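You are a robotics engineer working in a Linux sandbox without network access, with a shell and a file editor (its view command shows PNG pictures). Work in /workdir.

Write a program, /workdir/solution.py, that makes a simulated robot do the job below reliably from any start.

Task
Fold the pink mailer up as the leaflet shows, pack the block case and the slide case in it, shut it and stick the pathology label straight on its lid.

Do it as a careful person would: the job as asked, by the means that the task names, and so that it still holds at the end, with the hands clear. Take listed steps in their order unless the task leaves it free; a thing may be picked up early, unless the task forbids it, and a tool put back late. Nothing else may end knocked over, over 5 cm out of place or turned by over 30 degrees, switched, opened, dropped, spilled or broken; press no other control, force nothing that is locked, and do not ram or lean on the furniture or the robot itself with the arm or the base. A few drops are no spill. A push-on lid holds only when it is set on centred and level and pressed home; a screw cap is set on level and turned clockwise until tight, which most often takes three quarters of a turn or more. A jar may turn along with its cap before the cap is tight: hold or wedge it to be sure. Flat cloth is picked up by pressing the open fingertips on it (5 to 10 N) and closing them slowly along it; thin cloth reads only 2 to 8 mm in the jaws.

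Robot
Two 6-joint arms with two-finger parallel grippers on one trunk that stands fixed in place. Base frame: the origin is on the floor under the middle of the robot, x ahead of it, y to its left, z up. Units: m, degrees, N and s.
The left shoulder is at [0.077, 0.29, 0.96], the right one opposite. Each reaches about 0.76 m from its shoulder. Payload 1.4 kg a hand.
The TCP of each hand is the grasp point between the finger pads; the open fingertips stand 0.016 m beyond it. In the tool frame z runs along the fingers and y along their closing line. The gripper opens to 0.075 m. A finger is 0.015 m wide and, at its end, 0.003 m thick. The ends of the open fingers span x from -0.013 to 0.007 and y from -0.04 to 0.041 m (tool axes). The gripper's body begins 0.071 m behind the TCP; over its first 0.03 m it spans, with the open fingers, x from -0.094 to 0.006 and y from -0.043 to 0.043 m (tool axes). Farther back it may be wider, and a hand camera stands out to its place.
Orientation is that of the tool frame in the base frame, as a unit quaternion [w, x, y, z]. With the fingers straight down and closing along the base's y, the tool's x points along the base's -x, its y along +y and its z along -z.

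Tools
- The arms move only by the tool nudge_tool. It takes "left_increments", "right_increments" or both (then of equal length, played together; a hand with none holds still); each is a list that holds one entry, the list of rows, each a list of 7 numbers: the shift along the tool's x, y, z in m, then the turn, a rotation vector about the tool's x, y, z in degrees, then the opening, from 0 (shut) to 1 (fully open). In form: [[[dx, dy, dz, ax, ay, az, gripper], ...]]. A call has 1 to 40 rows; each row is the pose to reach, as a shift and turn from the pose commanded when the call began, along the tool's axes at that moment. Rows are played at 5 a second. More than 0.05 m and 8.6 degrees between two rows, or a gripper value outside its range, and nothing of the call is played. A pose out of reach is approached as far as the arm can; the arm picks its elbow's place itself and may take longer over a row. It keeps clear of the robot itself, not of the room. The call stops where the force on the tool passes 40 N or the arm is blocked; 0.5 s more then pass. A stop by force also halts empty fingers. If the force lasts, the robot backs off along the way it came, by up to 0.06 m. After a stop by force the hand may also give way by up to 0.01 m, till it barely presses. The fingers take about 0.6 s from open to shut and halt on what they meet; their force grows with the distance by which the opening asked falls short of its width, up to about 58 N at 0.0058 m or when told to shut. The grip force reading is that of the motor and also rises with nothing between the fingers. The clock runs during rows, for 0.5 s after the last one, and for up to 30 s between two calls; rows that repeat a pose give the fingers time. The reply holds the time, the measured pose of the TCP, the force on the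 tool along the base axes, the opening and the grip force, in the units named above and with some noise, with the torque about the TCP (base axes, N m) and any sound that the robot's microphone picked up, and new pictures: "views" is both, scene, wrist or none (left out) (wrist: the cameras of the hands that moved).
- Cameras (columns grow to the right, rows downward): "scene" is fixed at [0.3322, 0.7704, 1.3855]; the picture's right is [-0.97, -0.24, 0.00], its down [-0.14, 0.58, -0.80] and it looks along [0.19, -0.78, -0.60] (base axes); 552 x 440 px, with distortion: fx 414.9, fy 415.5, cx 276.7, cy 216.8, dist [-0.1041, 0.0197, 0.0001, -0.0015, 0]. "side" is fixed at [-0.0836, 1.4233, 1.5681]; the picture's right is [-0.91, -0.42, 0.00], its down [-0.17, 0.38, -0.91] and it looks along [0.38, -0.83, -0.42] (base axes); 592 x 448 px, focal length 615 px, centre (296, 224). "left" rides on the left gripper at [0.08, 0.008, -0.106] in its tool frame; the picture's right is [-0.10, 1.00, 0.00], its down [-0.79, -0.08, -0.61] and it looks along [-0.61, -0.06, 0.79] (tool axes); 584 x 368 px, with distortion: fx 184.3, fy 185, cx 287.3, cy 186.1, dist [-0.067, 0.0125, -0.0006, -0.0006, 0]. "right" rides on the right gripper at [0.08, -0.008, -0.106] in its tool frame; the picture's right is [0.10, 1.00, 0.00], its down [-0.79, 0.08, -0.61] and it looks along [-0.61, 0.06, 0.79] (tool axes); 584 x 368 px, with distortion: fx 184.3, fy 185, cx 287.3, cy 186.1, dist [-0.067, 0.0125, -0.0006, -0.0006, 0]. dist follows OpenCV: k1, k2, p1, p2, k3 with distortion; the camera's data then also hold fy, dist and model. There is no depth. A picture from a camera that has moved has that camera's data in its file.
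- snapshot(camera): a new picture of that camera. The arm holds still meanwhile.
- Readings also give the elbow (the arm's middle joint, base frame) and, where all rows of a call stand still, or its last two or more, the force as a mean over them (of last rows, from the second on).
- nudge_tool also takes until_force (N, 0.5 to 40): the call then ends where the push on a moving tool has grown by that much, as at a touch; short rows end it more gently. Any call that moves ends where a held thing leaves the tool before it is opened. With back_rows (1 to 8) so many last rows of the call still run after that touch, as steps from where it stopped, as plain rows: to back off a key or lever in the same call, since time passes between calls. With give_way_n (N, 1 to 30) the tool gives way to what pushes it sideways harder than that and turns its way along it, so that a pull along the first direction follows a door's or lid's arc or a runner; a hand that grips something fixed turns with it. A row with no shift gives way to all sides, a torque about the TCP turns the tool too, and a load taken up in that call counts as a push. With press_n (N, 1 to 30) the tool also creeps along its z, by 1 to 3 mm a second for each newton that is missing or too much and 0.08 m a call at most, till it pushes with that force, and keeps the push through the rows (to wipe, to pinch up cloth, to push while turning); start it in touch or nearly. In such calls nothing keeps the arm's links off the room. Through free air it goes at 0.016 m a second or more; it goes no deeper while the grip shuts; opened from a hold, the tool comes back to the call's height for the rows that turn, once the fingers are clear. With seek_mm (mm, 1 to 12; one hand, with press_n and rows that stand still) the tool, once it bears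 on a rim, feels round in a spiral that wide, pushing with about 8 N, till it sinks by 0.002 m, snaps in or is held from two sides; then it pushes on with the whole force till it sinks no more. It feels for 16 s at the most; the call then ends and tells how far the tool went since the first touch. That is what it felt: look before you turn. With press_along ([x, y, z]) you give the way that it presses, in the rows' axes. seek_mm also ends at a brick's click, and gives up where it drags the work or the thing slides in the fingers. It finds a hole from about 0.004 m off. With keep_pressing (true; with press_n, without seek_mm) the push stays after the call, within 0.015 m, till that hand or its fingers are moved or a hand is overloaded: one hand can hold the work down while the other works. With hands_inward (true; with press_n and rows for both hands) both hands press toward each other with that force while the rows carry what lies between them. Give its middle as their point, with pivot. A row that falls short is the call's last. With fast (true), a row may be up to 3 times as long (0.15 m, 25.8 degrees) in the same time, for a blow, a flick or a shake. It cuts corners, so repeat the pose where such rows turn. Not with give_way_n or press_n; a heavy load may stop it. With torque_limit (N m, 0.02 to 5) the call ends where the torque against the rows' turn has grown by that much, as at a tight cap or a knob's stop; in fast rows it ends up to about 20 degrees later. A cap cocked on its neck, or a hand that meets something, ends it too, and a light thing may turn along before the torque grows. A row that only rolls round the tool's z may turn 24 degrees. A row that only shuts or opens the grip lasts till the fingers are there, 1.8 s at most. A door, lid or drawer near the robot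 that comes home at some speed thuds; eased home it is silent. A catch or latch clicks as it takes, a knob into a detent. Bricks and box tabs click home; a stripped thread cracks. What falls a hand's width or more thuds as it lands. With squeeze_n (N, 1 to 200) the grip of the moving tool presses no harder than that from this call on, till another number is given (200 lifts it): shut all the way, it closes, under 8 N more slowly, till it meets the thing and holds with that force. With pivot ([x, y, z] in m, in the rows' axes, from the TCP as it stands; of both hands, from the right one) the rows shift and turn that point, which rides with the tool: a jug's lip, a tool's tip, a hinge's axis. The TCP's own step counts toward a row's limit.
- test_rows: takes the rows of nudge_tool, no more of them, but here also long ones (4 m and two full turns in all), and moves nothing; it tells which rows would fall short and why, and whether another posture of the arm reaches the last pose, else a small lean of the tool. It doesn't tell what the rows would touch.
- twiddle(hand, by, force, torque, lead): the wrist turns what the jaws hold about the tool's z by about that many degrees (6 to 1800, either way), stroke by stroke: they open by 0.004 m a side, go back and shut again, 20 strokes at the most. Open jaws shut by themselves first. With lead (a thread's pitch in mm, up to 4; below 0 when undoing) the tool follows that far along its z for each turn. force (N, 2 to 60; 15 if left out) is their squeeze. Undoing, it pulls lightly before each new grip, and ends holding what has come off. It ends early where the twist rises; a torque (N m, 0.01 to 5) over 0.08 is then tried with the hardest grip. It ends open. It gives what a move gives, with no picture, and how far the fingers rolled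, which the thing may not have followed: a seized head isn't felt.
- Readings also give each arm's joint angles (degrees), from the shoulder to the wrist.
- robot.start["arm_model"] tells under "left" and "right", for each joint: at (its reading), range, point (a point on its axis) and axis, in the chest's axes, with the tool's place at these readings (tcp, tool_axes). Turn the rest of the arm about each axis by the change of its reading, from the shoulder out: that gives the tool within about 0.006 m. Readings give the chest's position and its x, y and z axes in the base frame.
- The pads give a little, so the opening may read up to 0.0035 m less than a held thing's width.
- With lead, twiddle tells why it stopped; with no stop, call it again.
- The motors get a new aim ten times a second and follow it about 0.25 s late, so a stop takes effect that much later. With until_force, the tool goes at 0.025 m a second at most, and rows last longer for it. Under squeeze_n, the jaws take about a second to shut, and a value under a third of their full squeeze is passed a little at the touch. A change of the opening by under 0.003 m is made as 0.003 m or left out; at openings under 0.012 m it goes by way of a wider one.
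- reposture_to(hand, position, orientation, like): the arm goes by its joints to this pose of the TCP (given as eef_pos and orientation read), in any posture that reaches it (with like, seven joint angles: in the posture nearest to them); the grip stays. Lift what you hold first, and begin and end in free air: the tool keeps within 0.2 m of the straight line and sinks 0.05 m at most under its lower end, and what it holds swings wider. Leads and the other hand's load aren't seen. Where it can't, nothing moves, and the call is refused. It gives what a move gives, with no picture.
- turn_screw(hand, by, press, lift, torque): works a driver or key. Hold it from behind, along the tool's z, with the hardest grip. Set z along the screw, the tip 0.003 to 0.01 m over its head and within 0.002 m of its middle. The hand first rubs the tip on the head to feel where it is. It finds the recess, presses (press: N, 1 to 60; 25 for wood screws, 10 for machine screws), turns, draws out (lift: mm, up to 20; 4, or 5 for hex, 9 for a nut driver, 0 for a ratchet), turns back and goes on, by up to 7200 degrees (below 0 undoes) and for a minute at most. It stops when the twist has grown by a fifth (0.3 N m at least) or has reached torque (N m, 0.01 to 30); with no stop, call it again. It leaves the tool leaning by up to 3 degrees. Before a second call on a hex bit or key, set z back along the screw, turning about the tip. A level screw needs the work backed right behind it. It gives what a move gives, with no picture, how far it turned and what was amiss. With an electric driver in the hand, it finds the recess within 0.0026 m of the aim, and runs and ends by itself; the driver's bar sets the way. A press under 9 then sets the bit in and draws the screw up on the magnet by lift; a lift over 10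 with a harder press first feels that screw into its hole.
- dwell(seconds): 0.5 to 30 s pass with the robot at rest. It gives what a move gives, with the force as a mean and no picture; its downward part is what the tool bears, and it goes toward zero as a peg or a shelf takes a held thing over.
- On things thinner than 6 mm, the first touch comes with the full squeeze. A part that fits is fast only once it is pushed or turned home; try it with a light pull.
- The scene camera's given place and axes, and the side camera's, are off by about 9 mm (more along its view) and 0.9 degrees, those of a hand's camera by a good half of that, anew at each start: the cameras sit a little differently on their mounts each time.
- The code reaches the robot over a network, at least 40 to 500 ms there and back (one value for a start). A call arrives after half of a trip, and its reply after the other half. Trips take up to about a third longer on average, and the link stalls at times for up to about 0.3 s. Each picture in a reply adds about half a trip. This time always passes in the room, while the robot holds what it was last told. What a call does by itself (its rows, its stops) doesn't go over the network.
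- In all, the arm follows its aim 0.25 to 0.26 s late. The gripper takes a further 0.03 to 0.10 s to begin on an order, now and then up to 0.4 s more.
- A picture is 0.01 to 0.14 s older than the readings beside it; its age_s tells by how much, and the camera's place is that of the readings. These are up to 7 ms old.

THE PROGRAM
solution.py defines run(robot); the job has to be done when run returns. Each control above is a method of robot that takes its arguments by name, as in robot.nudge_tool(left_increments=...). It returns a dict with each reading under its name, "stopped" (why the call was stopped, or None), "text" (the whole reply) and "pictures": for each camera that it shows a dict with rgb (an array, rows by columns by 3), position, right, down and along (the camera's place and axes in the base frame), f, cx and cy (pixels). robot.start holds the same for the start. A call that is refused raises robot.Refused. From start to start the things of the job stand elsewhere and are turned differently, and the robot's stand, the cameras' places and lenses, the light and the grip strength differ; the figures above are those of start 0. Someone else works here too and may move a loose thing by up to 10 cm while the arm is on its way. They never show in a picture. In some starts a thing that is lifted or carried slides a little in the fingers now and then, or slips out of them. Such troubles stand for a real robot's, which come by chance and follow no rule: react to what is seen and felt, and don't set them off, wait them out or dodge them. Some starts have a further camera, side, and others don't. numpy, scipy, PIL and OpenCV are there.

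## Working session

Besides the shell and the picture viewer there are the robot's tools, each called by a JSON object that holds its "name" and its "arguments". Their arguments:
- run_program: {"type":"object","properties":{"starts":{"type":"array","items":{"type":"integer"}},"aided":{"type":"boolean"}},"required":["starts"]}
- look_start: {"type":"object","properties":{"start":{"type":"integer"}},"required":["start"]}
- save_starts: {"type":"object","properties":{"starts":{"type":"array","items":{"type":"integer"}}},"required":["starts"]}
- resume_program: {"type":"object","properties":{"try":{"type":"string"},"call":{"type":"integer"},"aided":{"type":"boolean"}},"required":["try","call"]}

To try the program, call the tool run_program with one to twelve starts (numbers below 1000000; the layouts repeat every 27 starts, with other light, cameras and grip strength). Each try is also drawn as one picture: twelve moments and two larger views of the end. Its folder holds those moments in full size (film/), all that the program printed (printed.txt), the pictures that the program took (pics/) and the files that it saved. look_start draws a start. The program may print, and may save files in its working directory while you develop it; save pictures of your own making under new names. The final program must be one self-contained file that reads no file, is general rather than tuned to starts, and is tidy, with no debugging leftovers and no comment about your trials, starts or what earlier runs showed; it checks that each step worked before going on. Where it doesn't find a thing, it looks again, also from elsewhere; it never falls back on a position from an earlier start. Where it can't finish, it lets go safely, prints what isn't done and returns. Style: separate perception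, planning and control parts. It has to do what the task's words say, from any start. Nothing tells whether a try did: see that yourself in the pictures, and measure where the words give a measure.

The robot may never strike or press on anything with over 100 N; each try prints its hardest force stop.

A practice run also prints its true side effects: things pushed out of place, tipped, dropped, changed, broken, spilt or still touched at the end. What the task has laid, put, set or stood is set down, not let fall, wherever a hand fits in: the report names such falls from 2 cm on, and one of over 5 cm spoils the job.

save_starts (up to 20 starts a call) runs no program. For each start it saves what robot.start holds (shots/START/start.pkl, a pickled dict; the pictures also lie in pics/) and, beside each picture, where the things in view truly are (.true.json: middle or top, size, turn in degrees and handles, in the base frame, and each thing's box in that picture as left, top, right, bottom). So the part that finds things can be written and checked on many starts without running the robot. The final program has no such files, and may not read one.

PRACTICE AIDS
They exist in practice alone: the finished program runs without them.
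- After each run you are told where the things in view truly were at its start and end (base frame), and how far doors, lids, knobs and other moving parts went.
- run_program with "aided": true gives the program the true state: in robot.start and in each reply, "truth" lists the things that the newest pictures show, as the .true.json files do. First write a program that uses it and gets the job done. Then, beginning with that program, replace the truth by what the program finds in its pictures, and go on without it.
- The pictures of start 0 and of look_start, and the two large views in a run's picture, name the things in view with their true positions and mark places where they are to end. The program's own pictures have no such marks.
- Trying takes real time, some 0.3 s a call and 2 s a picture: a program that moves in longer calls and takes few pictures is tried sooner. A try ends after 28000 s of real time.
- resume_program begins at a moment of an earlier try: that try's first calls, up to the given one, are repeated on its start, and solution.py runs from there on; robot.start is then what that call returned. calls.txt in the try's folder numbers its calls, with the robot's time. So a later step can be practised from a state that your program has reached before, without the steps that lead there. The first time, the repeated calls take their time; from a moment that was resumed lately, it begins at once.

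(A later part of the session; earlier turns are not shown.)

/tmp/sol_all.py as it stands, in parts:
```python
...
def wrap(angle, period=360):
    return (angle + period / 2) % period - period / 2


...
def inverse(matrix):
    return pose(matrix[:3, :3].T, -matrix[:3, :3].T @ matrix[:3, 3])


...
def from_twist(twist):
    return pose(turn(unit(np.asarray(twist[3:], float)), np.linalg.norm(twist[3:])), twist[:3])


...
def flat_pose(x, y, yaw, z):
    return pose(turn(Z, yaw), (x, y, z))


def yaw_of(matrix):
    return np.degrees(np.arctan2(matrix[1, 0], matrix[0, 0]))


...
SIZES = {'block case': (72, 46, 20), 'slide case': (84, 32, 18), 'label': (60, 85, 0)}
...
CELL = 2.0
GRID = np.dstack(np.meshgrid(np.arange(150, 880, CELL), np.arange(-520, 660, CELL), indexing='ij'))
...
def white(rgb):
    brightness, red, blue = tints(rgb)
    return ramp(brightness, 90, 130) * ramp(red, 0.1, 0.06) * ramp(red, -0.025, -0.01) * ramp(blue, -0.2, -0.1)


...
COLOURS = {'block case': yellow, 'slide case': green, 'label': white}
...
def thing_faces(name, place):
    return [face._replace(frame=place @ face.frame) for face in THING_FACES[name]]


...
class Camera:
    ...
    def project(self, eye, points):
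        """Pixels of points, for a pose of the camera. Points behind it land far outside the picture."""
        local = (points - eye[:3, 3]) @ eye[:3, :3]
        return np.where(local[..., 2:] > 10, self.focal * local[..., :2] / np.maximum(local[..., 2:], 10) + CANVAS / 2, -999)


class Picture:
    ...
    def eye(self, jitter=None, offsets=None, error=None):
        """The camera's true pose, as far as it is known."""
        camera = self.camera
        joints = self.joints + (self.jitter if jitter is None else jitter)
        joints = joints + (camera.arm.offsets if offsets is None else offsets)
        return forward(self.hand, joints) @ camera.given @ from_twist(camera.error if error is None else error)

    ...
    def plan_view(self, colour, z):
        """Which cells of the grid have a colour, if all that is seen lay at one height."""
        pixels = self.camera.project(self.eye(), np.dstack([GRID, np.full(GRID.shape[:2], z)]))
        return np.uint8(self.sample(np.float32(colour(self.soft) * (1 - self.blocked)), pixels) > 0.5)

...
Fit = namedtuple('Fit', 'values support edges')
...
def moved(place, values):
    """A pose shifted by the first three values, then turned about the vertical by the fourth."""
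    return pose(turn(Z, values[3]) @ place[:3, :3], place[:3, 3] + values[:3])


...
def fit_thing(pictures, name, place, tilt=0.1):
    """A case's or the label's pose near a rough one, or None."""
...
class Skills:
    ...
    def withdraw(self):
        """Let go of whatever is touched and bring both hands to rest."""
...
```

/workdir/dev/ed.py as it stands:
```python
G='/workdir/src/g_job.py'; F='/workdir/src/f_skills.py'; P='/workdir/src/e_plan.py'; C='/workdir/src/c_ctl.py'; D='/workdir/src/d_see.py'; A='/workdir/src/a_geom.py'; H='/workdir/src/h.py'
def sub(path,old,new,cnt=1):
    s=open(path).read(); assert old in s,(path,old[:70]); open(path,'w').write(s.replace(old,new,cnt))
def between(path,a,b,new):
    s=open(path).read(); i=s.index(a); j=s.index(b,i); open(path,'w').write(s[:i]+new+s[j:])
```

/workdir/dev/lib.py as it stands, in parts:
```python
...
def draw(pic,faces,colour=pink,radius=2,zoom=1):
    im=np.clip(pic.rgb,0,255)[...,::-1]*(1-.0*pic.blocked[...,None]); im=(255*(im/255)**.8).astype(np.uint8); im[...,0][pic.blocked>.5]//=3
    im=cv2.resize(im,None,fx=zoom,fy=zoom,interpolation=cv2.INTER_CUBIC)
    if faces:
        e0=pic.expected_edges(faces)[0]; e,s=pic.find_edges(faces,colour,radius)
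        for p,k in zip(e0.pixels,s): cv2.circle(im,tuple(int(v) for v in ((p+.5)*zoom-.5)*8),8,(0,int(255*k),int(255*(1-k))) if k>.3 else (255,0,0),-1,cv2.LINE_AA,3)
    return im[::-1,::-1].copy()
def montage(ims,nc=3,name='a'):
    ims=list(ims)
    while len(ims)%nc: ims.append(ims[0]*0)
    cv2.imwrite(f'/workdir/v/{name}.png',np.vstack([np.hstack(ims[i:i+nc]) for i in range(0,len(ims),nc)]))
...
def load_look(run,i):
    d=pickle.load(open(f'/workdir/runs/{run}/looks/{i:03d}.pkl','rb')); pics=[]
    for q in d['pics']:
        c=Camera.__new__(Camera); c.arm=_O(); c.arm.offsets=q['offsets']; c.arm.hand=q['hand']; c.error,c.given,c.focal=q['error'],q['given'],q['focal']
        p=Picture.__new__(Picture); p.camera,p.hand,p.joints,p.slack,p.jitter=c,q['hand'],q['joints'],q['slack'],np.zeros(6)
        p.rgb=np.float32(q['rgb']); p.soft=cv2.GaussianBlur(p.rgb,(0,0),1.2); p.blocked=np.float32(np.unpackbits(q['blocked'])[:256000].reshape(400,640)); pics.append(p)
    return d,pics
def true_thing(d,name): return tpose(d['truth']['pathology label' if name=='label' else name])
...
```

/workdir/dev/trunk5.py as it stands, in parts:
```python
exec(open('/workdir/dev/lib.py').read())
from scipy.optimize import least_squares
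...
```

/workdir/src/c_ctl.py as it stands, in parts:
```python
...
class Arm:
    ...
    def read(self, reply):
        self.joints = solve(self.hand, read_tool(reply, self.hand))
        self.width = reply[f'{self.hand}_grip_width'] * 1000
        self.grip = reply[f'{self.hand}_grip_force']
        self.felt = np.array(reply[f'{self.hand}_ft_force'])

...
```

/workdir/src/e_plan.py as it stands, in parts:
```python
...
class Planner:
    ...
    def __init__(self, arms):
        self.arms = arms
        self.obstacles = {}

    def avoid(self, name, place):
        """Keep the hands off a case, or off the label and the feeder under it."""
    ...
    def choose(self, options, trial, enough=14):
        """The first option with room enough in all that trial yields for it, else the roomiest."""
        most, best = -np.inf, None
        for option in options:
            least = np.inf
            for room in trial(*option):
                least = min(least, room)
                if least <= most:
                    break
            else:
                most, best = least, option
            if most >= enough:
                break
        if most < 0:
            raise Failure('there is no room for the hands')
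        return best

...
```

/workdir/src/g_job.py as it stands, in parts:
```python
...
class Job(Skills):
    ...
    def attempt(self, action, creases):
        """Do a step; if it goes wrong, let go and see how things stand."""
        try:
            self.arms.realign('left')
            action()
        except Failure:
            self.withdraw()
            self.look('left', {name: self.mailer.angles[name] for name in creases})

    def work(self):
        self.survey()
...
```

```bash
cd /workdir; cat > /tmp/e.py <<'EOF'
exec(open('/workdir/dev/ed.py').read())
sub(P,"        self.obstacles = {}\n","        self.obstacles = {}\n        self.caution = 0\n")
sub(P,"            if most >= enough:\n","            if most >= enough + self.caution:\n")
sub(G,'''            action()
        except Failure:
            self.withdraw()
''','''            action()
            self.planner.caution = 0
        except Failure:
            self.planner.caution += 7
            self.withdraw()
''')
EOF
python3 /tmp/e.py; cat src/d_see.py
```

```text
# ----------------------------------------------------------------------------------------------
# Perception
# ----------------------------------------------------------------------------------------------

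CANVAS = np.array([640, 400])
CONTRAST = np.array([[1 / 3, 1.5, 0], [1 / 3, -1.5, -1], [1 / 3, 0, 1]], np.float32)
TABLE_COLOUR = np.array([172, 186, 176])
OFFSET_SPREAD = np.array([0.6, 0.6, 0.8, 2.5, 2.5, 2.5])
MOUNT_SPREAD = np.array([4, 4, 4, 0.35, 0.35, 0.35])
JOINT_SLACK = np.array([0.08, 0.1, 0.1, 0.15, 0.15, 0.15])
CELL = 2.0
GRID = np.dstack(np.meshgrid(np.arange(150, 880, CELL), np.arange(-520, 660, CELL), indexing='ij'))

# A flat piece of a thing: its pose, its shape and which of its edge points can be told in a picture.
Face = namedtuple('Face', 'frame sheet shown')
# Points of a thing's edges (by face, and in that face's frame) and where a picture shows them.
Edges = namedtuple('Edges', 'faces points pixels normals weights')


def ramp(values, low, high):
    return np.clip((values - low) / (high - low), 0, 1)


def tints(rgb):
    """Brightness, and how much redder and bluer than green."""
    red, green, blue = np.moveaxis(rgb, -1, 0)
    return rgb.mean(-1), (red - green) / (red + green + 10), (blue - green) / (blue + green + 10)


def pink(rgb):
    _, red, blue = tints(rgb)
    return ramp(red, 0.05, 0.1) * ramp(blue, -0.2, -0.1)


def yellow(rgb):
    _, red, blue = tints(rgb)
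    return ramp(red, -0.04, 0.02) * ramp(blue, -0.15, -0.35)


def green(rgb):
    _, red, blue = tints(rgb)
    return ramp(red, -0.12, -0.3) * ramp(blue, -0.05, -0.15)


def white(rgb):
    brightness, red, blue = tints(rgb)
    return ramp(brightness, 90, 130) * ramp(red, 0.1, 0.06) * ramp(red, -0.025, -0.01) * ramp(blue, -0.2, -0.1)


def table_top(rgb):
    brightness, red, blue = tints(rgb)
    return (brightness > 80) & (-0.08 < red) & (red + blue < -0.032) & (-0.08 < blue) & (blue < 0) & (red < -0.012)


COLOURS = {'block case': yellow, 'slide case': green, 'label': white}


class Sheet:
    """A polygon with points along its edges and all over it."""

    def __init__(self, outline, thickness=0.0):
        self.thickness, self.low = thickness, outline.min(0)
        self.mask = np.zeros(np.ceil(2 * np.ptp(outline, axis=0)[::-1]).astype(int), np.uint8)
        cv2.fillPoly(self.mask, [np.round(2 * (outline - self.low)).astype(np.int32)], 1)
        points, normals = [], []
        for start, end in zip(outline, np.roll(outline, -1, 0)):
            count = int(np.linalg.norm(end - start) / 4)
            points += list(np.linspace(start, end, count + 1)[1:-1])
            normals += [unit((end - start)[::-1] * (1, -1))] * max(count - 1, 0)
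        self.points, self.normals = np.array(points), np.array(normals)
        self.normals[outline_distance(outline, self.points + 0.2 * self.normals) < 0] *= -1
        spots = self.low + np.ptp(outline, axis=0) * np.random.default_rng(0).random((self.mask.size // 400, 2))
        self.spots = spots[self.covers(spots)]

    def covers(self, spots):
        cells = np.floor(2 * (spots - self.low))
        within = (cells >= 0).all(1) & (cells < self.mask.shape[::-1]).all(1)
        within[within] = self.mask[tuple(cells[within].astype(int).T[::-1])]
        return within


def rectangle(length, width):
    return Sheet(np.array([(-1, -1), (1, -1), (1, 1), (-1, 1)]) * (length, width) / 2)


SHEETS = {name: Sheet(panel.outline, CARD) for name, panel in PANELS.items()}
CREASE_POINTS = {name: {crease: SHEETS[PANELS[crease].parent if crease == name else crease].covers(
    sheet.points + sheet.normals) for crease in CREASES if name in (crease, PANELS[crease].parent)}
    for name, sheet in SHEETS.items()}



def mailer_faces(mailer, skip=()):
    """A crease shows only where it is folded, and less exactly than a cut edge."""
    faces = []
    for name, frame in mailer.frames().items():
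        shown = np.full(len(SHEETS[name].points), float(name not in skip))
        for crease, points in CREASE_POINTS[name].items():
            shown[points] *= 0.4 * (abs(mailer.angles[crease]) > 35)
        faces.append(Face(frame, SHEETS[name], shown))
    return faces


def block_faces(length, width, height):
    parts = [(pose(position=height * Z), rectangle(length, width))]
    for sign in (-1, 1) if height else ():
        parts += [(pose(turn(X, 90), (0, sign * width / 2, height / 2)), rectangle(length, height)),
                  (pose(turn(Y, 90), (sign * length / 2, 0, height / 2)), rectangle(height, width))]
    return [Face(frame, sheet, np.ones(len(sheet.points))) for frame, sheet in parts]


THING_FACES = {name: block_faces(*size) for name, size in SIZES.items()}


def thing_faces(name, place):
    return [face._replace(frame=place @ face.frame) for face in THING_FACES[name]]


def first_hits(faces, eye, rays):
    """After how many of its lengths each ray meets a face."""
    nearest = np.full(len(rays), np.inf)
    for frame, sheet, _ in faces:
        start, directions = (eye - frame[:3, 3]) @ frame[:3, :3], rays @ frame[:3, :3]
        along = (sheet.thickness / 2 - start[2]) / (directions[:, 2] + 1e-12)
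        met = (along > 0) & (along < nearest) & sheet.covers(start[:2] + along[:, None] * directions[:, :2])
        nearest[met] = along[met]
    return nearest


def camera_pose(data):
    return pose(Rotation.from_matrix(np.column_stack([data['right'], data['down'], data['along']])).as_matrix(),
                np.multiply(data['position'], 1000))


class Camera:
    """A hand's camera: its lens, its colour cast and its place on the hand."""

    def __init__(self, arm, reply):
        data = reply['pictures'][arm.hand]
        self.arm, self.focal = arm, data['f']
        self.given = inverse(read_tool(reply, arm.hand)) @ camera_pose(data)
        self.error = np.zeros(6)
        lens = np.array([[data['f'], 0, data['cx'] - 0.5], [0, data.get('fy', data['f']), data['cy'] - 0.5], [0, 0, 1]])
        plain = np.array([[self.focal, 0, CANVAS[0] / 2], [0, self.focal, CANVAS[1] / 2], [0, 0, 1]])
        self.maps = cv2.initUndistortRectifyMap(lens, np.array(data.get('dist', np.zeros(5)), float), None, plain,
                                                tuple(map(int, CANVAS)), cv2.CV_32FC1)
        self.outside = self.straighten(np.ones(data['rgb'].shape[:2])) < 0.99
        self.gains = None

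    def balanced(self, rgb, eye):
        """A picture freed of the cast that the table shows in the camera's first picture."""
        if self.gains is None:
            pixels = self.project(eye, np.array(list(product(range(300, 700, 8), range(-350, 400, 8), [TABLE]))))
            colours = rgb[tuple(pixels[((pixels >= 0) & (pixels < CANVAS)).all(1)].astype(int).T[::-1])]
            colours = colours[colours.mean(1) > 0.75 * np.percentile(colours.mean(1), 90)]
            red = tints(colours)[1]
            self.gains = np.float32(TABLE_COLOUR / np.median(colours[red < np.percentile(red, 10) + 0.05], 0))
        return rgb * self.gains

    def straighten(self, image):
        return cv2.remap(np.asarray(image, np.float32), *self.maps, cv2.INTER_LINEAR)

    def project(self, eye, points):
        """Pixels of points, for a pose of the camera. Points behind it land far outside the picture."""
        local = (points - eye[:3, 3]) @ eye[:3, :3]
        return np.where(local[..., 2:] > 10, self.focal * local[..., :2] / np.maximum(local[..., 2:], 10) + CANVAS / 2, -999)


class Picture:
    """A picture without distortion or colour cast, and the arm's posture in which it was taken."""

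    def __init__(self, camera, data, arms):
        arm = camera.arm
        self.camera, self.hand = camera, arm.hand
        self.joints = solve(arm.hand, camera_pose(data) @ inverse(camera.given))
        self.slack = JOINT_SLACK + 0.3 * abs(yielding(arm.hand, self.joints, arm.force))
        self.jitter = np.zeros(6)
        self.rgb = camera.balanced(cv2.GaussianBlur(camera.straighten(data['rgb']), (0, 0), 0.6), self.eye())
        self.soft = cv2.GaussianBlur(self.rgb, (0, 0), 1.2)
        points = np.vstack([apply(each.tool, hand_cloud(each.width)) for each in arms.values()])
        depths = (points - self.eye()[:3, 3]) @ self.eye()[:3, 2]
        hands = np.zeros(CANVAS[::-1], np.uint8)
        for pixel, depth in zip(camera.project(self.eye(), points).astype(int), depths):
            if depth > 30:
                cv2.circle(hands, tuple(map(int, pixel)), int(camera.focal * 16 / depth), 1, -1)
        brightness, red, blue = tints(self.soft)
        hands &= (brightness < 110) & (abs(red) < 0.085) & (abs(blue) < 0.06)
        hands = cv2.morphologyEx(hands, cv2.MORPH_OPEN, np.ones((3, 3)))
        self.blocked = cv2.dilate(hands | camera.outside, np.ones((7, 7)), borderValue=1).astype(np.float32)

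    def eye(self, jitter=None, offsets=None, error=None):
        """The camera's true pose, as far as it is known."""
        camera = self.camera
        joints = self.joints + (self.jitter if jitter is None else jitter)
        joints = joints + (camera.arm.offsets if offsets is None else offsets)
        return forward(self.hand, joints) @ camera.given @ from_twist(camera.error if error is None else error)

    def sample(self, image, pixels, border=0):
        flat = np.reshape(pixels, (len(pixels), -1, 2)).astype(np.float32)
        values = cv2.remap(image, flat, None, cv2.INTER_LINEAR, borderValue=border)
        return values.reshape(*pixels.shape[:-1], *image.shape[2:])

    def plan_view(self, colour, z):
        """Which cells of the grid have a colour, if all that is seen lay at one height."""
        pixels = self.camera.project(self.eye(), np.dstack([GRID, np.full(GRID.shape[:2], z)]))
        return np.uint8(self.sample(np.float32(colour(self.soft) * (1 - self.blocked)), pixels) > 0.5)

    def expected_edges(self, faces):
        """The edge points of a thing that nothing hides, and which of them lie on its outline."""
        eye, parts = self.eye(), []
        for index, (frame, sheet, shown) in enumerate(faces):
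            local = apply(inverse(frame), eye[:3, 3])
            points = np.c_[sheet.points, np.full(len(shown), sheet.thickness * (local[2] > 0))]
            facing = ramp(abs(unit(local - points)[:, 2]), 0.08, 0.25)
            outward = np.c_[sheet.normals, np.zeros(len(shown))] @ frame[:3, :3].T
            parts.append((np.full(len(shown), index), points, apply(frame, points), outward,
                          np.cross(frame[:3, 2], outward), shown * facing))
        indices, points, places, outward, along, weights = map(np.concatenate, zip(*parts))
        pixels = self.camera.project(eye, places)
        along = self.camera.project(eye, places + along) - pixels
        normals = unit(along[:, ::-1] * (1, -1))
        normals *= np.sign(((self.camera.project(eye, places + outward) - pixels) * normals).sum(1))[:, None]
        weights = weights * np.minimum(np.linalg.norm(along, axis=1), 1)
        rays = places - outward - eye[:3, 3]
        seen = (weights > 0) & (self.sample(self.blocked, pixels, 1) < 0.5)
        seen[seen] = (1 - first_hits(faces, eye[:3, 3], rays[seen])) * np.linalg.norm(rays[seen], axis=1) < 2.5
        outermost = np.isinf(self.depths(faces, (pixels + 5 * normals)[seen]))
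        return Edges(indices[seen], points[seen], pixels[seen], normals[seen], weights[seen]), outermost

    def depths(self, faces, pixels):
        """How far ahead of the camera a thing is at some pixels."""
        eye = self.eye()
        rays = np.c_[(pixels - CANVAS / 2) / self.camera.focal, np.ones(len(pixels))]
        return first_hits(faces, eye[:3, 3], rays @ eye[:3, :3].T)

    def find_edges(self, faces, colour, radius):
        """Move each expected edge point to the best step nearby that has the thing's colour on its inner side.

        Returns the edges and how well each is borne out."""
        edges, outermost = self.expected_edges(faces)
        if not len(edges.faces):
            return edges, edges.weights
        offsets = np.arange(-radius - 2.5, radius + 2.6, 0.5)
        lines = edges.pixels[:, None] + offsets[:, None] * edges.normals[:, None]
        along = edges.normals[:, None, ::-1] * (1.5, -1.5)
        profiles = sum(self.sample(self.rgb, lines + side * along) for side in (-1, 0, 1)) / 3
        steps = np.linalg.norm((profiles[:, 6:-2] - profiles[:, 2:-6]) @ CONTRAST, axis=2)
        before, step, after = steps[:, :-2], steps[:, 1:-1], steps[:, 2:]
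        coloured, offsets = colour(profiles), offsets[5:-5]
        support = (ramp(step / (profiles[:, 1:-9].mean(2) + 20), 0.025, 0.12) * (step >= before) * (step > after)
                   * coloured[:, 1:-9] * (1 - 0.9 * outermost[:, None] * coloured[:, 10:])
                   * (1 - self.sample(self.blocked, lines, 1)[:, 5:-5]))
        merit = support * np.exp(-0.7 * (offsets / radius) ** 2) * step ** 0.15
        best = np.arange(len(merit)), merit.argmax(1)
        shift = offsets[best[1]] + np.clip(((after - before) / (8 * step - 4 * (before + after) + 1e-6))[best], -0.3, 0.3)
        return edges._replace(pixels=edges.pixels + shift[:, None] * edges.normals), support[best]

    def misses(self, edges, faces, eye):
        """By how many pixels a thing's edges miss those found."""
        frames = np.array([face.frame for face in faces])[edges.faces]
        places = np.einsum('nij,nj->ni', frames[:, :3, :3], edges.points) + frames[:, :3, 3]
        return ((self.camera.project(eye, places) - edges.pixels) * edges.normals).sum(1)

    def agreement(self, faces, colour):
        """A score of how well a thing's edges and outline fit the picture."""
        edges, support = self.find_edges(faces, colour, 1.5)
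        pixels = 5 * np.argwhere(self.blocked[::5, ::5] < 0.5)[:, ::-1]
        columns, rows = pixels[np.isfinite(self.depths(faces, pixels))].T
        return edges.weights @ (support - 0.45) + 0.5 * (colour(self.soft[rows, columns]) - 0.5).sum()


def descend(misses, weights, values, spread, scale, steps=2):
    """Robust least squares, with each value held toward zero by its spread."""
    for _ in range(steps):
        errors = misses(values)
        slopes = np.array([misses(values + 0.01 * row) - errors for row in np.eye(len(values))]).T / 0.01
        change = np.zeros(len(values))
        for _ in range(4):
            trust = weights / (1 + ((errors + slopes @ change) / scale) ** 2)
            information = slopes.T @ (slopes * trust[:, None]) + np.diag(spread ** -2.0)
            change = -np.linalg.solve(information, slopes.T @ (trust * errors) + values / spread ** 2)
        values = values + change
    return values


Fit = namedtuple('Fit', 'values support edges')


def fit(pictures, make, spread, colour, radii, slack=0.0):
    """Fit a thing's edges to pictures. make gives its faces for some values near zero."""
    count = len(spread)
    spread = np.r_[spread, np.ravel([picture.slack + slack for picture in pictures])]
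    values = np.r_[np.zeros(count), np.ravel([picture.jitter for picture in pictures])]

    def misses(values):
        faces, jitters = make(values[:count]), values[count:].reshape(-1, 6)
        return np.concatenate([picture.misses(each, faces, picture.eye(jitter))
                               for picture, each, jitter in zip(pictures, edges, jitters)])

    for radius in radii:
        faces = make(values[:count])
        edges, supports = zip(*(picture.find_edges(faces, colour, radius) for picture in pictures))
        expected = sum(each.weights.sum() for each in edges)
        edges = [each._replace(weights=each.weights * support) for each, support in zip(edges, supports)]
        weights = np.concatenate([each.weights for each in edges])
        values = descend(misses, weights, values, spread, 0.3 + radius / 5, 1)
        for picture, jitter in zip(pictures, values[count:].reshape(-1, 6)):
            picture.jitter = jitter
    return Fit(values[:count], weights @ (abs(misses(values)) < 1.2) / (expected + 10), edges)


def moved(place, values):
    """A pose shifted by the first three values, then turned about the vertical by the fourth."""
    return pose(turn(Z, values[3]) @ place[:3, :3], place[:3, 3] + values[:3])


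def find_mailer(pictures, mailer, reach, swing):
    """Search roughly for the mailer, within a distance and a turn of where it was."""
    points = np.vstack([apply(frame, np.pad(sheet.spots, ((0, 0), (0, 1))))
                        for frame, sheet, _ in mailer_faces(Mailer(pose(), mailer.angles))])
    points = points[np.linspace(0, len(points) - 1, 400).astype(int)]
    images = [(2 * cv2.GaussianBlur(pink(picture.soft), (0, 0), 1.5) - 1) * (1 - picture.blocked) for picture in pictures]
    place = mailer.place
    for step, turn_step in ((reach / 14, swing / 15 + 2), (reach / 60, swing / 60 + 0.5)):
        shifts = np.arange(-reach, reach + step / 2, step)
        places = np.float32(place[:3, 3] + list(product(shifts, shifts, [0])))
        yaws = yaw_of(place) + np.arange(-swing, swing + turn_step / 2, turn_step)
        scores = np.array([sum(picture.sample(image, picture.camera.project(
            np.float32(picture.eye()), places[:, None] + np.float32(points @ turn(Z, yaw).T))).sum(1)
            for picture, image in zip(pictures, images)) for yaw in yaws])
        row, column = np.unravel_index(scores.argmax(), scores.shape)
        place, reach, swing = pose(turn(Z, yaws[row]), places[column]), 2 * step, turn_step
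    return Mailer(place, mailer.angles)


def fit_mailer(pictures, mailer, spreads, radii, skip=(), slack=0.0):
    """Fit the mailer's place, and the creases for which a spread is given."""
    def changed(values):
        angles = {name: mailer.angles[name] + value for name, value in zip(spreads, values[4:])}
        return Mailer(moved(mailer.place, values * (np.arange(len(values)) != 2)), {**mailer.angles, **angles})

    result = fit(pictures, lambda values: mailer_faces(changed(values), skip),
                 [15, 15, 1, 5, *spreads.values()], pink, radii, slack)
    return changed(result.values), result


def track_mailer(pictures, mailer, unsure):
    """The mailer as the pictures show it, or None. The unsure creases may be folded anyhow."""
    loose = set(unsure)
    for name in CREASES:
        if PANELS[name].parent in loose:
            loose.add(name)
    spreads = {name: 6 if name in loose else 3 if abs(angle) > 8 else 1 for name, angle in mailer.angles.items()}
    for searched in (False, True):
        seen = find_mailer(pictures, mailer, 130, 45) if searched else mailer
        seen, _ = fit_mailer(pictures, seen, {}, (14, 10, 7, 5, 3, 2), loose)
        for name in unsure:
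            angles = np.arange(-12, 132, 4.0)
            scores = [sum(picture.agreement(mailer_faces(seen.folded({name: angle})), pink) for picture in pictures)
                      - abs(angle - mailer.angles[name]) / 20 for angle in angles]
            seen = seen.folded({name: angles[np.argmax(scores)]})
        seen, result = fit_mailer(pictures, seen, spreads, (5, 4, 3, 2, 2))
        if result.support > 0.45:
            return seen
        for picture in pictures:
            picture.jitter = np.zeros(6)
    return None


def fit_thing(pictures, name, place, tilt=0.1):
    """A case's or the label's pose near a rough one, or None."""
    def changed(values):
        return moved(place, values) @ from_twist(np.r_[0, 0, 0, values[4:], 0])

    result = fit(pictures, lambda values: thing_faces(name, changed(values)),
                 (12, 12, 3, 8, tilt, tilt), COLOURS[name], (9, 7, 5, 3, 2, 2))
    return changed(result.values) if result.support > 0.45 else None


def find_thing(pictures, name, z):
    """A case's or the label's pose, wherever it stands at about some height, or None."""
    length, width, height = SIZES[name]
    patches = []
    for picture in pictures:
        mask = cv2.morphologyEx(picture.plan_view(COLOURS[name], z + height / 2), cv2.MORPH_CLOSE, np.ones((3, 3)))
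        for contour in cv2.findContours(mask, cv2.RETR_EXTERNAL, cv2.CHAIN_APPROX_SIMPLE)[0]:
            corners = GRID[0, 0] + CELL * cv2.boxPoints(cv2.minAreaRect(contour))[:, ::-1]
            for along, across in permutations(np.diff(corners[:3], axis=0)):
                misfit = abs(np.linalg.norm(along) - length) + abs(np.linalg.norm(across) - width)
                yaw = wrap(np.degrees(np.arctan2(along[1], along[0])) + 90, 180) - 90
                patches.append((misfit, flat_pose(*corners.mean(0), yaw, z), picture))
    for misfit, place, picture in sorted(patches, key=lambda patch: patch[0])[:4]:
        place = fit_thing([picture], name, place) if misfit < 20 + 1.5 * height else None
        if place is not None:
            return place
    return None


class Table:
    """The table's near edge and the free room on its top."""

    def __init__(self, pictures):
        bare, card, other = (np.max([picture.plan_view(colour, TABLE) for picture in pictures], 0)
                             for colour in (table_top, pink, lambda rgb: ~table_top(rgb)))
        first = cv2.morphologyEx(bare & (1 - other), cv2.MORPH_OPEN, np.ones((7, 7))).argmax(0)
        columns = np.arange(len(first))
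        edge = GRID[first, columns][(first > 0) & (card[first - 5, columns] == 0)][::4]
        self.slant, self.near = siegelslopes(*edge.T)
        free = cv2.morphologyEx(bare | card | (self.inside(GRID) < 12), cv2.MORPH_CLOSE, np.ones((7, 7)))
        free = cv2.morphologyEx(free, cv2.MORPH_OPEN, np.ones((25, 25)))
        free[GRID[..., 0] < 170] = 0
        self.distances = CELL * (distance_transform_edt(free) - distance_transform_edt(1 - free))

    def inside(self, points):
        return points[..., 0] - self.near - self.slant * points[..., 1]

    def clearance(self, points):
        cells = np.clip(((points[..., :2] - GRID[0, 0]) / CELL).astype(int), 0, np.subtract(GRID.shape[:2], 1))
        return self.distances[cells[..., 0], cells[..., 1]]


class Eyes(dict):
    """Both cameras, and what is learnt about the arms from their pictures."""

    def __init__(self, arms):
        super().__init__({hand: Camera(arms[hand], arms.robot.start) for hand in HANDS})
        self.arms = arms
        self.series, self.touches = [], []

    def take(self, *hands):
        return [Picture(self[hand], self.arms.robot.snapshot(camera=hand)['pictures'][hand], self.arms) for hand in hands]

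    def note_touch(self, hand):
        """The shut fingers now press lightly on the flat blank."""
        self.touches.append((hand, self.arms[hand].joints))

    def calibrate(self, pictures, blank):
        """Learn the joints' offsets and the cameras' seats from one more series of pictures of the
        resting blank. Returns the blank, or None if the pictures contradict each other."""
        sightings, places = [], []
        for picture in pictures:
            seen, result = fit_mailer([picture], find_mailer([picture], blank, 56, 12), {},
                                      (24, 18, 14, 10, 7, 4, 3, 2), slack=OFFSET_SPREAD)
            picture.jitter = np.zeros(6)
            if result.support > 0.55:
                sightings.append((picture, result.edges[0]))
                places.append(seen.place)
        if {picture.hand for picture, _ in sightings} != set(HANDS):
            return None
        series = self.series + [(places[0], sightings)]
        shots = [(index, *shot) for index, (_, sightings) in enumerate(series) for shot in sightings]
        spread = np.r_[np.tile(np.r_[OFFSET_SPREAD, MOUNT_SPREAD], 2), 2, np.tile((100, 100, 30), len(series)),
                       np.ravel([picture.slack for _, picture, _ in shots])]
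        tips = hand_cloud(0.0)[hand_cloud(0.0)[:, 2] == TIP[2]]

        def unpack(values):
            arms, rise, blanks, jitters = np.split(values, (24, 25, 25 + 3 * len(series)))
            return (dict(zip(HANDS, arms.reshape(2, 2, 6))), jitters.reshape(-1, 6), [
                flat_pose(*place[:2, 3] + shift[:2], yaw_of(place) + shift[2], TABLE + rise[0])
                for (place, _), shift in zip(series, blanks.reshape(-1, 3))])

        def misses(values):
            arms, jitters, blanks = unpack(values)
            heights = [apply(forward(hand, joints + arms[hand][0]), tips)[:, 2].min() for hand, joints in self.touches]
            return np.concatenate([0.3 * (np.array(heights) + 1 - CARD - blanks[0][2, 3])] + [
                picture.misses(edges, [Face(blanks[index], None, None)] * len(PANELS), picture.eye(jitter, *arms[picture.hand]))
                for (index, picture, edges), jitter in zip(shots, jitters)])

        values = np.zeros(len(spread))
        weights = np.concatenate([np.full(len(self.touches), 15), *(edges.weights for _, _, edges in shots)])
        for scale in (50, 3, 0.7):
            values = descend(misses, weights, values, spread, scale)
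        arms, jitters, blanks = unpack(values)
        if abs(jitters / JOINT_SLACK).max() > 6:
            return None
        self.series = series
        for hand, camera in self.items():
            camera.arm.correct(arms[hand][0])
            camera.error = arms[hand][1]
        for (_, picture, _), jitter in zip(shots, jitters):
            picture.jitter = jitter
        return Mailer(blanks[-1])
```

```bash
cd /workdir; grep -h "THING" runs/059_start20/log.txt runs/059_start4/log.txt runs/058_*/log.txt | cut -c1-120 | head -70
```

```text
 THING#1 block case 0.71 [563.6 -237.3 747.9]-87.0 err[1.3 0.5 -0.1]-0.0
 THING#2 slide case 0.19 NONE
 THING#3 label 0.23 NONE
 THING#7 block case 0.70 [564.3 -237.0 746.4]-87.0 err[1.1 1.2 -1.6]-0.0
 THING#8 slide case 0.18 NONE
 THING#9 label 0.23 NONE
 THING#10 slide case 0.21 NONE
 THING#11 slide case 0.09 NONE
 THING#12 slide case 0.09 NONE
 THING#13 slide case 0.51 [496.7 -242.0 744.2]-86.9 err[2.3 5.6 -3.8]0.1
 THING#14 label 0.25 NONE
 THING#15 label 0.38 NONE
 THING#16 label 0.38 NONE
 THING#17 label 0.33 NONE
 THING#18 label 0.33 NONE
 THING#19 label 0.33 NONE
 THING#20 label 0.42 NONE
 THING#24 label 0.89 NONE
 THING#25 label 0.42 NONE
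 THING#26 label 0.42 NONE
 THING#27 label 0.32 NONE
 THING#28 label 0.13 NONE
 THING#29 label 0.13 NONE
 THING#30 label 0.28 NONE
 THING#34 label 0.91 NONE
 THING#35 label 0.46 [662.5 -234.3 821.8]-87.4 err[3.2 -1.6 -1.2]-0.4
 THING#1 block case 0.75 [479.4 -223.5 747.5]-89.0 err[-1.3 13.4 -0.5]0.0
 THING#2 slide case 0.58 [407.7 -225.0 748.7]-89.2 err[-0.7 13.7 0.7]-0.2
 THING#3 label 0.25 NONE
 THING#1 block case 0.83 [546.5 -179.7 747.3]-102.6 err[-3.1 -1.2 -0.7]-0.6
 THING#2 slide case 0.51 [481.0 -169.8 744.9]-101.1 err[0.9 4.3 -3.1]0.9
 THING#3 label 0.75 [640.8 -197.5 824.1]-102.6 err[-5.2 -6.4 1.1]-0.6
 THING#7 block case 0.82 [548.2 -188.3 743.3]-102.4 err[5.0 2.3 -4.7]-0.4
 THING#8 slide case 0.52 [480.6 -171.8 743.4]-101.1 err[2.9 4.3 -4.6]0.9
 THING#9 label 0.74 [642.2 -200.2 822.4]-102.5 err[-2.9 -4.5 -0.6]-0.5
 THING#1 block case 0.80 [634.2 -220.1 744.2]-94.6 err[-3.5 -4.2 -3.8]0.4
 THING#2 slide case 0.52 [565.6 -220.3 745.1]-93.6 err[3.3 -0.1 -2.9]1.4
 THING#3 label 0.52 NONE
 THING#9 block case 0.80 [633.9 -222.1 741.6]-94.6 err[-1.6 -4.2 -6.4]0.4
 THING#10 slide case 0.52 [561.4 -218.1 744.0]-93.6 err[1.5 -4.4 -4.0]1.4
 THING#11 label 0.52 NONE
 THING#12 label 0.52 NONE
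 THING#13 label 0.52 NONE
 THING#14 label 0.55 [725.7 -229.8 821.1]-95.1 err[-2.1 -12.5 -1.9]-0.1
 THING#1 block case 0.70 [535.6 -277.6 750.6]-89.0 err[-2.5 -4.3 2.6]-1.0
 THING#2 slide case 0.50 [469.5 -278.3 747.1]-88.6 err[-2.6 1.6 -0.9]-0.6
 THING#3 label 0.70 [639.5 -267.9 823.6]-89.0 err[-9.2 -1.2 0.6]-1.0
 THING#15 block case 0.71 [534.4 -286.8 748.5]-89.2 err[6.6 -5.9 0.5]-1.2
 THING#16 slide case 0.49 [463.4 -285.0 745.6]-89.0 err[3.9 -4.7 -2.4]-1.0
 THING#17 label 0.78 [633.8 -284.2 822.5]-88.8 err[7.0 -7.4 -0.5]-0.8
 THING#1 block case 0.73 [478.8 -108.1 748.0]-90.2 err[-1.9 8.8 -0.0]-0.2
 THING#2 slide case 0.48 [408.4 -112.3 747.0]-90.1 err[2.3 10.4 -1.0]-0.1
 THING#3 label 0.78 [577.5 -107.4 825.0]-90.0 err[-2.6 6.5 2.0]0.0
 THING#7 block case 0.72 [481.5 -119.3 743.3]-90.4 err[9.3 11.5 -4.7]-0.4
 THING#8 slide case 0.48 [406.7 -116.8 743.1]-90.5 err[6.8 8.7 -4.9]-0.5
 THING#9 label 0.78 [575.6 -113.5 821.8]-90.5 err[3.5 4.6 -1.2]-0.5
 THING#1 block case 0.70 [564.1 -237.1 747.9]-87.0 err[1.2 1.0 -0.1]0.0
 THING#2 slide case 0.61 [492.4 -240.8 747.5]-87.0 err[0.9 1.4 -0.5]-0.0
 THING#3 label 0.23 NONE
 THING#7 block case 0.68 [564.2 -237.6 746.4]-87.1 err[1.7 1.1 -1.6]-0.1
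 THING#8 slide case 0.33 NONE
 THING#9 label 0.22 NONE
 THING#10 label 0.22 NONE
 THING#11 label 0.41 NONE
 THING#12 label 0.71 [659.6 -230.2 823.6]-87.5 err[-1.1 -4.3 0.6]-0.5
 THING#1 block case 0.75 [479.1 -223.2 747.3]-89.1 err[-1.5 13.1 -0.7]-0.1
 THING#2 slide case 0.57 [407.5 -224.8 748.7]-89.2 err[-0.9 13.5 0.7]-0.2
 THING#3 label 0.26 NONE
```

```bash
cd /workdir; cat > /tmp/v.py <<'EOF'
exec(open('/workdir/dev/lib.py').read())
ims=[]
def crop(pic,name,T):
    c=pic.camera.project(pic.eye(),T[:3,3])
    if not (20<c[0]<620 and 20<c[1]<380): return
    z=3; a=draw(pic,thing_faces(name,T),COLOURS[name],3,z)[::-1,::-1]; m=cv2.resize(np.uint8(255*COLOURS[name](pic.soft)*(1-pic.blocked)),None,fx=z,fy=z)[...,None].repeat(3,2)
    f=lambda im:cv2.getRectSubPix(np.ascontiguousarray(im),(300,240),tuple(map(float,c*z)))[::-1,::-1]
    ims.append(np.vstack([f(a),f(m)]))
for run,i in (('059_start20',3),('059_start20',15),('059_start20',20),('059_start20',35),('059_start4',3),('059_start20',2),('059_start20',13)):
    d,pics=load_look(run,i); n=len(ims)
    for p in pics[::-1]:
        if len(ims)-n<2 and p.hand=='right': crop(p,d['name'],true_thing(d,d['name']))
montage(ims[:10],5)
EOF
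python3 /tmp/v.py
```

```text
(no output)
```

View /workdir/v/a.png

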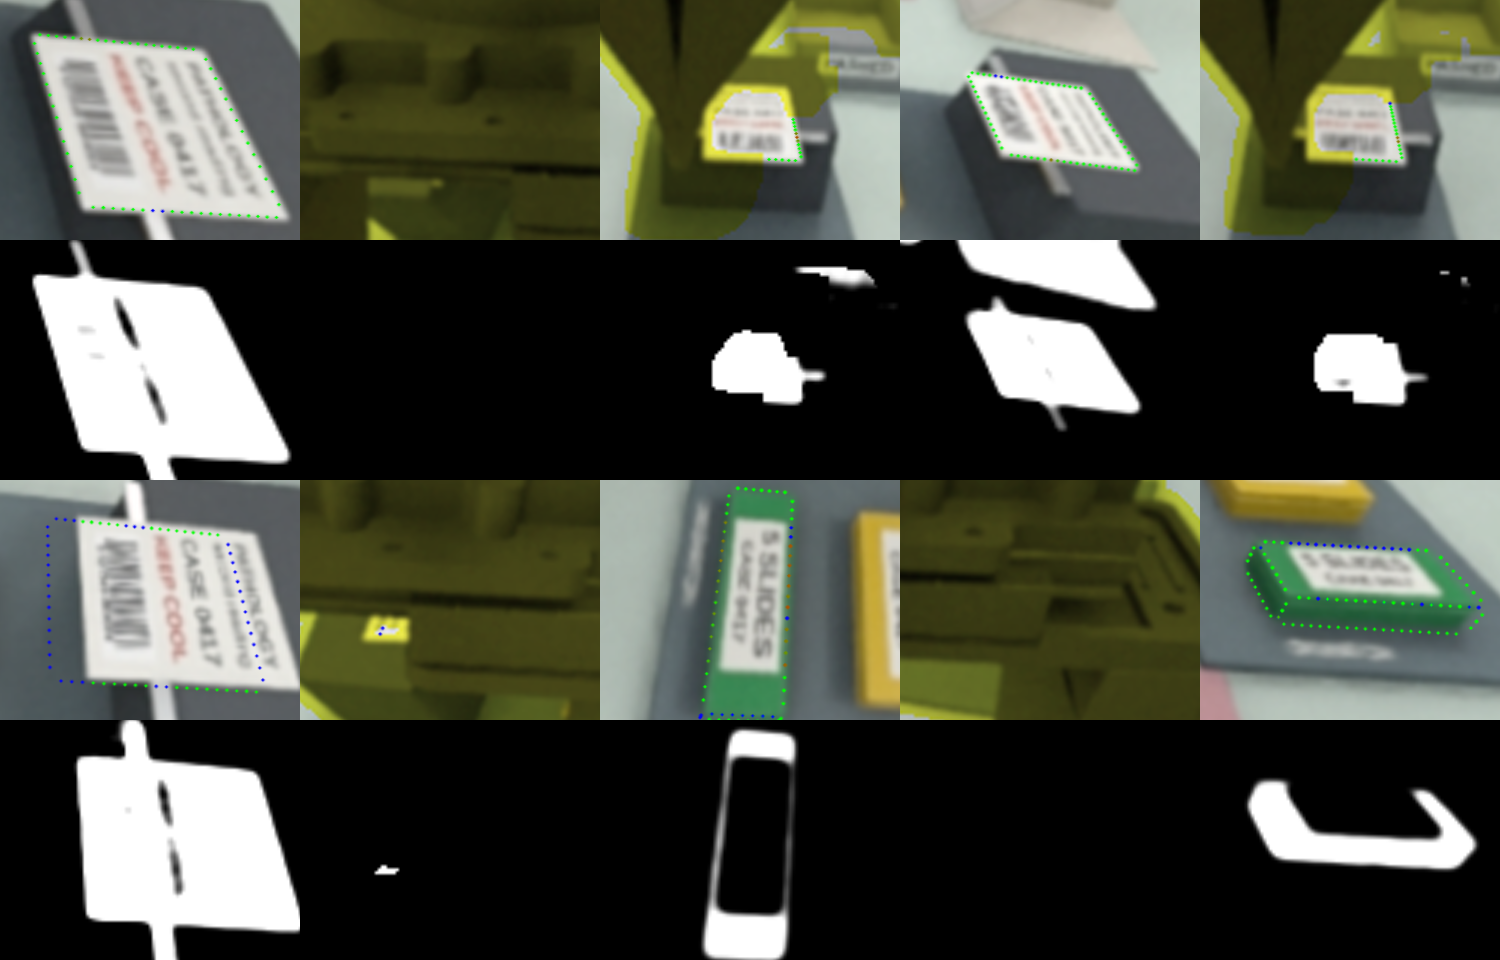

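```bash
cd /workdir; cat > /tmp/e.py <<'EOF'
exec(open('/workdir/dev/ed.py').read())
between(D,"def fit_thing(","class Table:",'''def fit_thing(pictures, name, place, tilt=0.1):
    """A case's or the label's pose near a rough one, or None. The cases bear white labels."""
    def changed(values):
        return moved(place, values) @ from_twist(np.r_[0, 0, 0, values[4:], 0])

    result = fit(pictures, lambda values: thing_faces(name, changed(values)), (12, 12, 3, 8, tilt, tilt),
                 lambda rgb: np.maximum(COLOURS[name](rgb), white(rgb)), (9, 7, 5, 3, 2, 2))
    return changed(result.values) if result.support > 0.5 else None


def patches(mask):
    """The corners of rectangles round the parts of a plan view, with narrow and with wide gaps filled."""
    for closed in (5, 33):
        solid = cv2.morphologyEx(mask, cv2.MORPH_CLOSE, np.ones((closed, closed)))
        solid = cv2.morphologyEx(solid, cv2.MORPH_OPEN, cv2.getStructuringElement(cv2.MORPH_ELLIPSE, (9, 9)))
        for contour in cv2.findContours(solid, cv2.RETR_EXTERNAL, cv2.CHAIN_APPROX_SIMPLE)[0]:
            yield GRID[0, 0] + CELL * cv2.boxPoints(cv2.minAreaRect(contour))[:, ::-1]


def find_thing(pictures, name, z):
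    """A case's or the label's pose, wherever it stands at about some height, or None."""
    length, width, height = SIZES[name]
    guesses = []
    for picture in pictures:
        for corners in patches(picture.plan_view(COLOURS[name], z + height / 2)):
            for along, across in permutations(np.diff(corners[:3], axis=0)):
                misfit = abs(np.linalg.norm(along) - length) + abs(np.linalg.norm(across) - width)
                yaw = wrap(np.degrees(np.arctan2(along[1], along[0])) + 90, 180) - 90
                guesses.append((misfit, flat_pose(*corners.mean(0), yaw, z), picture))
    for misfit, place, picture in sorted(guesses, key=lambda guess: guess[0])[:6]:
        place = fit_thing([picture], name, place) if misfit < 24 + 1.5 * height else None
        if place is not None:
            return place
    return None


''')
sub(D,"int(camera.focal * 16 / depth), 1, -1)","int(camera.focal * (8 if camera.error.any() else 16) / depth), 1, -1)")
EOF
python3 /tmp/e.py; cat > dev/things.py <<'EOF'
exec(open('/workdir/dev/lib.py').read())
_fit=fit
def fit(*a,**k):
    global LF; LF=_fit(*a,**k); return LF
for run in sys.argv[1:]:
    for f in sorted(os.listdir(f'/workdir/runs/{run}/looks')):
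        d,pics=load_look(run,int(f[:3]))
        if d['kind']!='thing': continue
        LF=Fit(0,0,0); p=find_thing(pics,d['name'],d['z']); T=true_thing(d,d['name']); e=lambda p:'NONE' if p is None else '%s %.1f'%((inverse(T)@p)[:3,3],yaw_of(inverse(T)@p))
        print(run,f[:3],d['name'][:5],len(pics),'%.2f'%LF.support,e(p),'| was',e(d['seen']))
EOF
python3 dev/things.py $(cd runs; ls -d 05[89]_*)
```

```text
058_start0 001 block 6 0.83 [-3.1 -1.2 -0.6] -0.6 | was [-3.1 -1.2 -0.7] -0.6
058_start0 002 slide 6 0.54 [ 1.9  4.9 -4. ] -0.1 | was [ 0.9  4.3 -3.1] 0.9
058_start0 003 label 6 0.75 [-5.5 -6.7  1.2] -0.6 | was [-5.2 -6.4  1.1] -0.6
058_start0 007 block 6 0.83 [ 5.   2.3 -4.7] -0.4 | was [ 5.   2.3 -4.7] -0.4
058_start0 008 slide 6 0.51 [ 3.3  0.6 -3.5] 0.6 | was [ 2.9  4.3 -4.6] 0.9
058_start0 009 label 6 0.80 [ 7.  -0.1 -2.7] 0.3 | was [-2.9 -4.5 -0.6] -0.5
058_start1 001 block 6 0.80 [-3.6 -4.1 -3.9] 0.4 | was [-3.5 -4.2 -3.8] 0.4
058_start1 002 slide 6 0.53 [ 3.6  0.1 -3. ] 1.3 | was [ 3.3 -0.1 -2.9] 1.4
058_start1 003 label 6 0.84 [ -2.  -10.8   1.3] 0.5 | was NONE
058_start1 009 block 6 0.80 [-1.5 -4.2 -6.4] 0.4 | was [-1.6 -4.2 -6.4] 0.4
058_start1 010 slide 6 0.53 [ 1.6 -4.4 -4. ] 1.3 | was [ 1.5 -4.4 -4. ] 1.4
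058_start1 011 label 6 0.84 [ -0.2 -10.1  -1.7] 0.6 | was NONE
058_start1 012 label 1 0.25 NONE | was NONE
058_start1 013 label 1 0.00 NONE | was NONE
058_start1 014 label 1 0.55 [ -2.2 -12.4  -1.9] 0.0 | was [ -2.1 -12.5  -1.9] -0.1
058_start17 001 block 6 0.70 [-2.6 -4.2  2.5] -1.1 | was [-2.5 -4.3  2.6] -1.0
058_start17 002 slide 6 0.50 [-2.6  1.5 -0.8] -0.8 | was [-2.6  1.6 -0.9] -0.6
058_start17 003 label 6 0.78 [-2.2 -6.9  2.6] -0.5 | was [-9.2 -1.2  0.6] -1.0
058_start17 015 block 6 0.71 [ 6.7 -5.9  0.6] -1.2 | was [ 6.6 -5.9  0.5] -1.2
058_start17 016 slide 6 0.60 [ 6.8 -3.2 -2.2] -0.9 | was [ 3.9 -4.7 -2.4] -1.0
058_start17 017 label 6 0.78 [ 7.  -7.4 -0.5] -0.8 | was [ 7.  -7.4 -0.5] -0.8
058_start2 001 block 6 0.76 [ 3.  11.5 -2.2] 0.5 | was [-1.9  8.8 -0. ] -0.2
058_start2 002 slide 6 0.51 [ 2.9 10.3 -1.6] 0.2 | was [ 2.3 10.4 -1. ] -0.1
058_start2 003 label 6 0.63 [-0.7  7.1  1.4] 0.5 | was [-2.6  6.5  2. ] 0.0
058_start2 007 block 6 0.72 [ 9.4 11.5 -4.7] -0.4 | was [ 9.3 11.5 -4.7] -0.4
058_start2 008 slide 6 0.51 [ 7.4  8.5 -5.5] -0.1 | was [ 6.8  8.7 -4.9] -0.5
058_start2 009 label 6 0.63 [11.3 10.2 -3.5] 0.0 | was [ 3.5  4.6 -1.2] -0.5
058_start20 001 block 6 0.70 [ 1.2  1.  -0. ] 0.0 | was [ 1.2  1.  -0.1] 0.0
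058_start20 002 slide 6 0.60 [ 0.8  1.3 -0.4] 0.0 | was [ 0.9  1.4 -0.5] -0.0
058_start20 003 label 6 0.81 [ 1.3 -3.   2.6] 0.1 | was NONE
058_start20 007 block 6 0.69 [ 1.7  1.  -1.5] -0.1 | was [ 1.7  1.1 -1.6] -0.1
058_start20 008 slide 6 0.61 [ 1.3  1.5 -1.9] -0.1 | was NONE
058_start20 009 label 6 0.81 [ 2.  -3.   1.1] 0.1 | was NONE
058_start20 010 label 1 0.00 NONE | was NONE
058_start20 011 label 1 0.22 NONE | was NONE
058_start20 012 label 1 0.71 [-1.1 -4.3  0.6] -0.6 | was [-1.1 -4.3  0.6] -0.5
058_start4 001 block 6 0.74 [-1.5 13.1 -0.7] -0.1 | was [-1.5 13.1 -0.7] -0.1
058_start4 002 slide 6 0.56 [-0.9 13.6  0.9] -0.3 | was [-0.9 13.5  0.7] -0.2
058_start4 003 label 6 0.79 [-0.5 12.1  3. ] 0.2 | was NONE
059_start20 001 block 6 0.71 [ 1.3  0.6 -0.2] -0.0 | was [ 1.3  0.5 -0.1] -0.0
059_start20 002 slide 6 0.61 [ 0.7  1.  -0.7] -0.1 | was NONE
059_start20 003 label 6 0.81 [ 1.5 -3.3  2.3] 0.1 | was NONE
059_start20 007 block 6 0.70 [ 1.1  1.2 -1.5] -0.0 | was [ 1.1  1.2 -1.6] -0.0
059_start20 008 slide 6 0.59 [ 0.6  1.8 -2.2] 0.0 | was NONE
059_start20 009 label 6 0.81 [ 1.2 -2.7  0.8] 0.2 | was NONE
059_start20 010 slide 1 0.53 [ 2.8 -2.3 -0.6] 1.5 | was NONE
059_start20 011 slide 1 0.00 NONE | was NONE
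059_start20 012 slide 1 0.00 NONE | was NONE
059_start20 013 slide 1 0.52 [ 2.8  6.1 -4.3] -0.1 | was [ 2.3  5.6 -3.8] 0.1
059_start20 014 label 1 0.25 NONE | was NONE
059_start20 015 label 1 0.35 NONE | was NONE
059_start20 016 label 1 0.71 [-2.1 -4.6  0.5] -0.6 | was NONE
059_start20 017 label 1 0.33 NONE | was NONE
059_start20 018 label 1 0.81 [-3.4 -3.1  0.9] 0.4 | was NONE
059_start20 019 label 1 0.00 NONE | was NONE
059_start20 020 label 1 0.75 [ 2.1 -4.5  1.6] 0.5 | was NONE
059_start20 024 label 1 0.00 NONE | was NONE
059_start20 025 label 1 0.22 NONE | was NONE
059_start20 026 label 1 0.71 [-2.1 -4.6  0.5] -0.5 | was NONE
059_start20 027 label 1 0.32 NONE | was NONE
059_start20 028 label 1 0.82 [-3.6 -2.8  0.5] 0.4 | was NONE
059_start20 029 label 1 0.03 NONE | was NONE
059_start20 030 label 1 0.77 [ 1.7 -4.3  1.8] 0.6 | was NONE
059_start20 034 label 1 0.03 NONE | was NONE
059_start20 035 label 1 0.45 NONE | was [ 3.2 -1.6 -1.2] -0.4
059_start4 001 block 6 0.75 [-1.3 13.4 -0.5] -0.0 | was [-1.3 13.4 -0.5] 0.0
059_start4 002 slide 6 0.56 [-0.8 13.8  0.6] -0.4 | was [-0.7 13.7  0.7] -0.2
059_start4 003 label 6 0.79 [-0.5 12.4  3. ] 0.2 | was NONE
```

```bash
cd /workdir; sed -i 's/return changed(result.values) if result.support > 0.5 else None/return changed(result.values) if result.support > 0.42 else None/' src/d_see.py; cat > dev/m2.py <<'EOF'
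TWEAK={'peek':['catch','bend','push_over','straighten','set_front_ear','raise_back','roll_over','lock_side','shift_box','pack','start_tuck','shut_lid','follow','lay_label','take_label'],'cams':['scene'],'adrift':True}
RESUME='059_start20/ck_351'
EOF
./mk dev/m2.py; timeout 300 python3 dev/fake.py 20; grep "^==\|FAIL\|Error\|!!" /tmp/fake/20/log.txt | head -30
```

```text
Stopped: packing the block case did not work. Not done: packing the block case, packing the slide case, folding the tuck flap, folding the right wing, folding the left wing, shutting the lid, sticking the label on.
== making the left wall | call 351 0s
== packing the block case | call 383 55s
   true M(389 33 1|-87 t0) RBE=90? | err [-12.3 20.9 -1.2]-1.8 !! LBE=90 RO=90 B=88 LI=94 F=89 LT=86 RI=94 RFE=90 RT=86 LO=90 LFE=90
== packing the block case | call 408 100s
   true M(389 33 1|-87 t0) RBE=90? | err [-12.3 20.9 -1.2]-1.8 !! LBE=90 RO=90 B=88 LI=94 F=89 LT=86 RI=94 RFE=90 RT=86 LO=90 LFE=90
== packing the block case | call 433 141s
   true M(389 33 1|-87 t0) RBE=90? | err [-12.3 20.9 -1.2]-1.8 !! LBE=90 RO=90 B=88 LI=94 F=89 LT=86 RI=94 RFE=90 RT=86 LO=90 LFE=90
== packing the block case | call 458 182s
   true M(389 33 1|-87 t0) RBE=90? | err [-12.3 20.9 -1.2]-1.8 !! LBE=90 RO=90 B=88 LI=94 F=89 LT=86 RI=94 RFE=90 RT=86 LO=90 LFE=90
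== packing the block case | call 483 223s
   true M(389 33 1|-87 t0) RBE=90? | err [-12.3 20.9 -1.2]-1.8 !! LBE=90 RO=90 B=88 LI=94 F=89 LT=86 RI=94 RFE=90 RT=86 LO=90 LFE=90
 FAILURE packing the block case did not work 
== end call 511 269s M(389 33 1|-87 t0) RBE=90?
```

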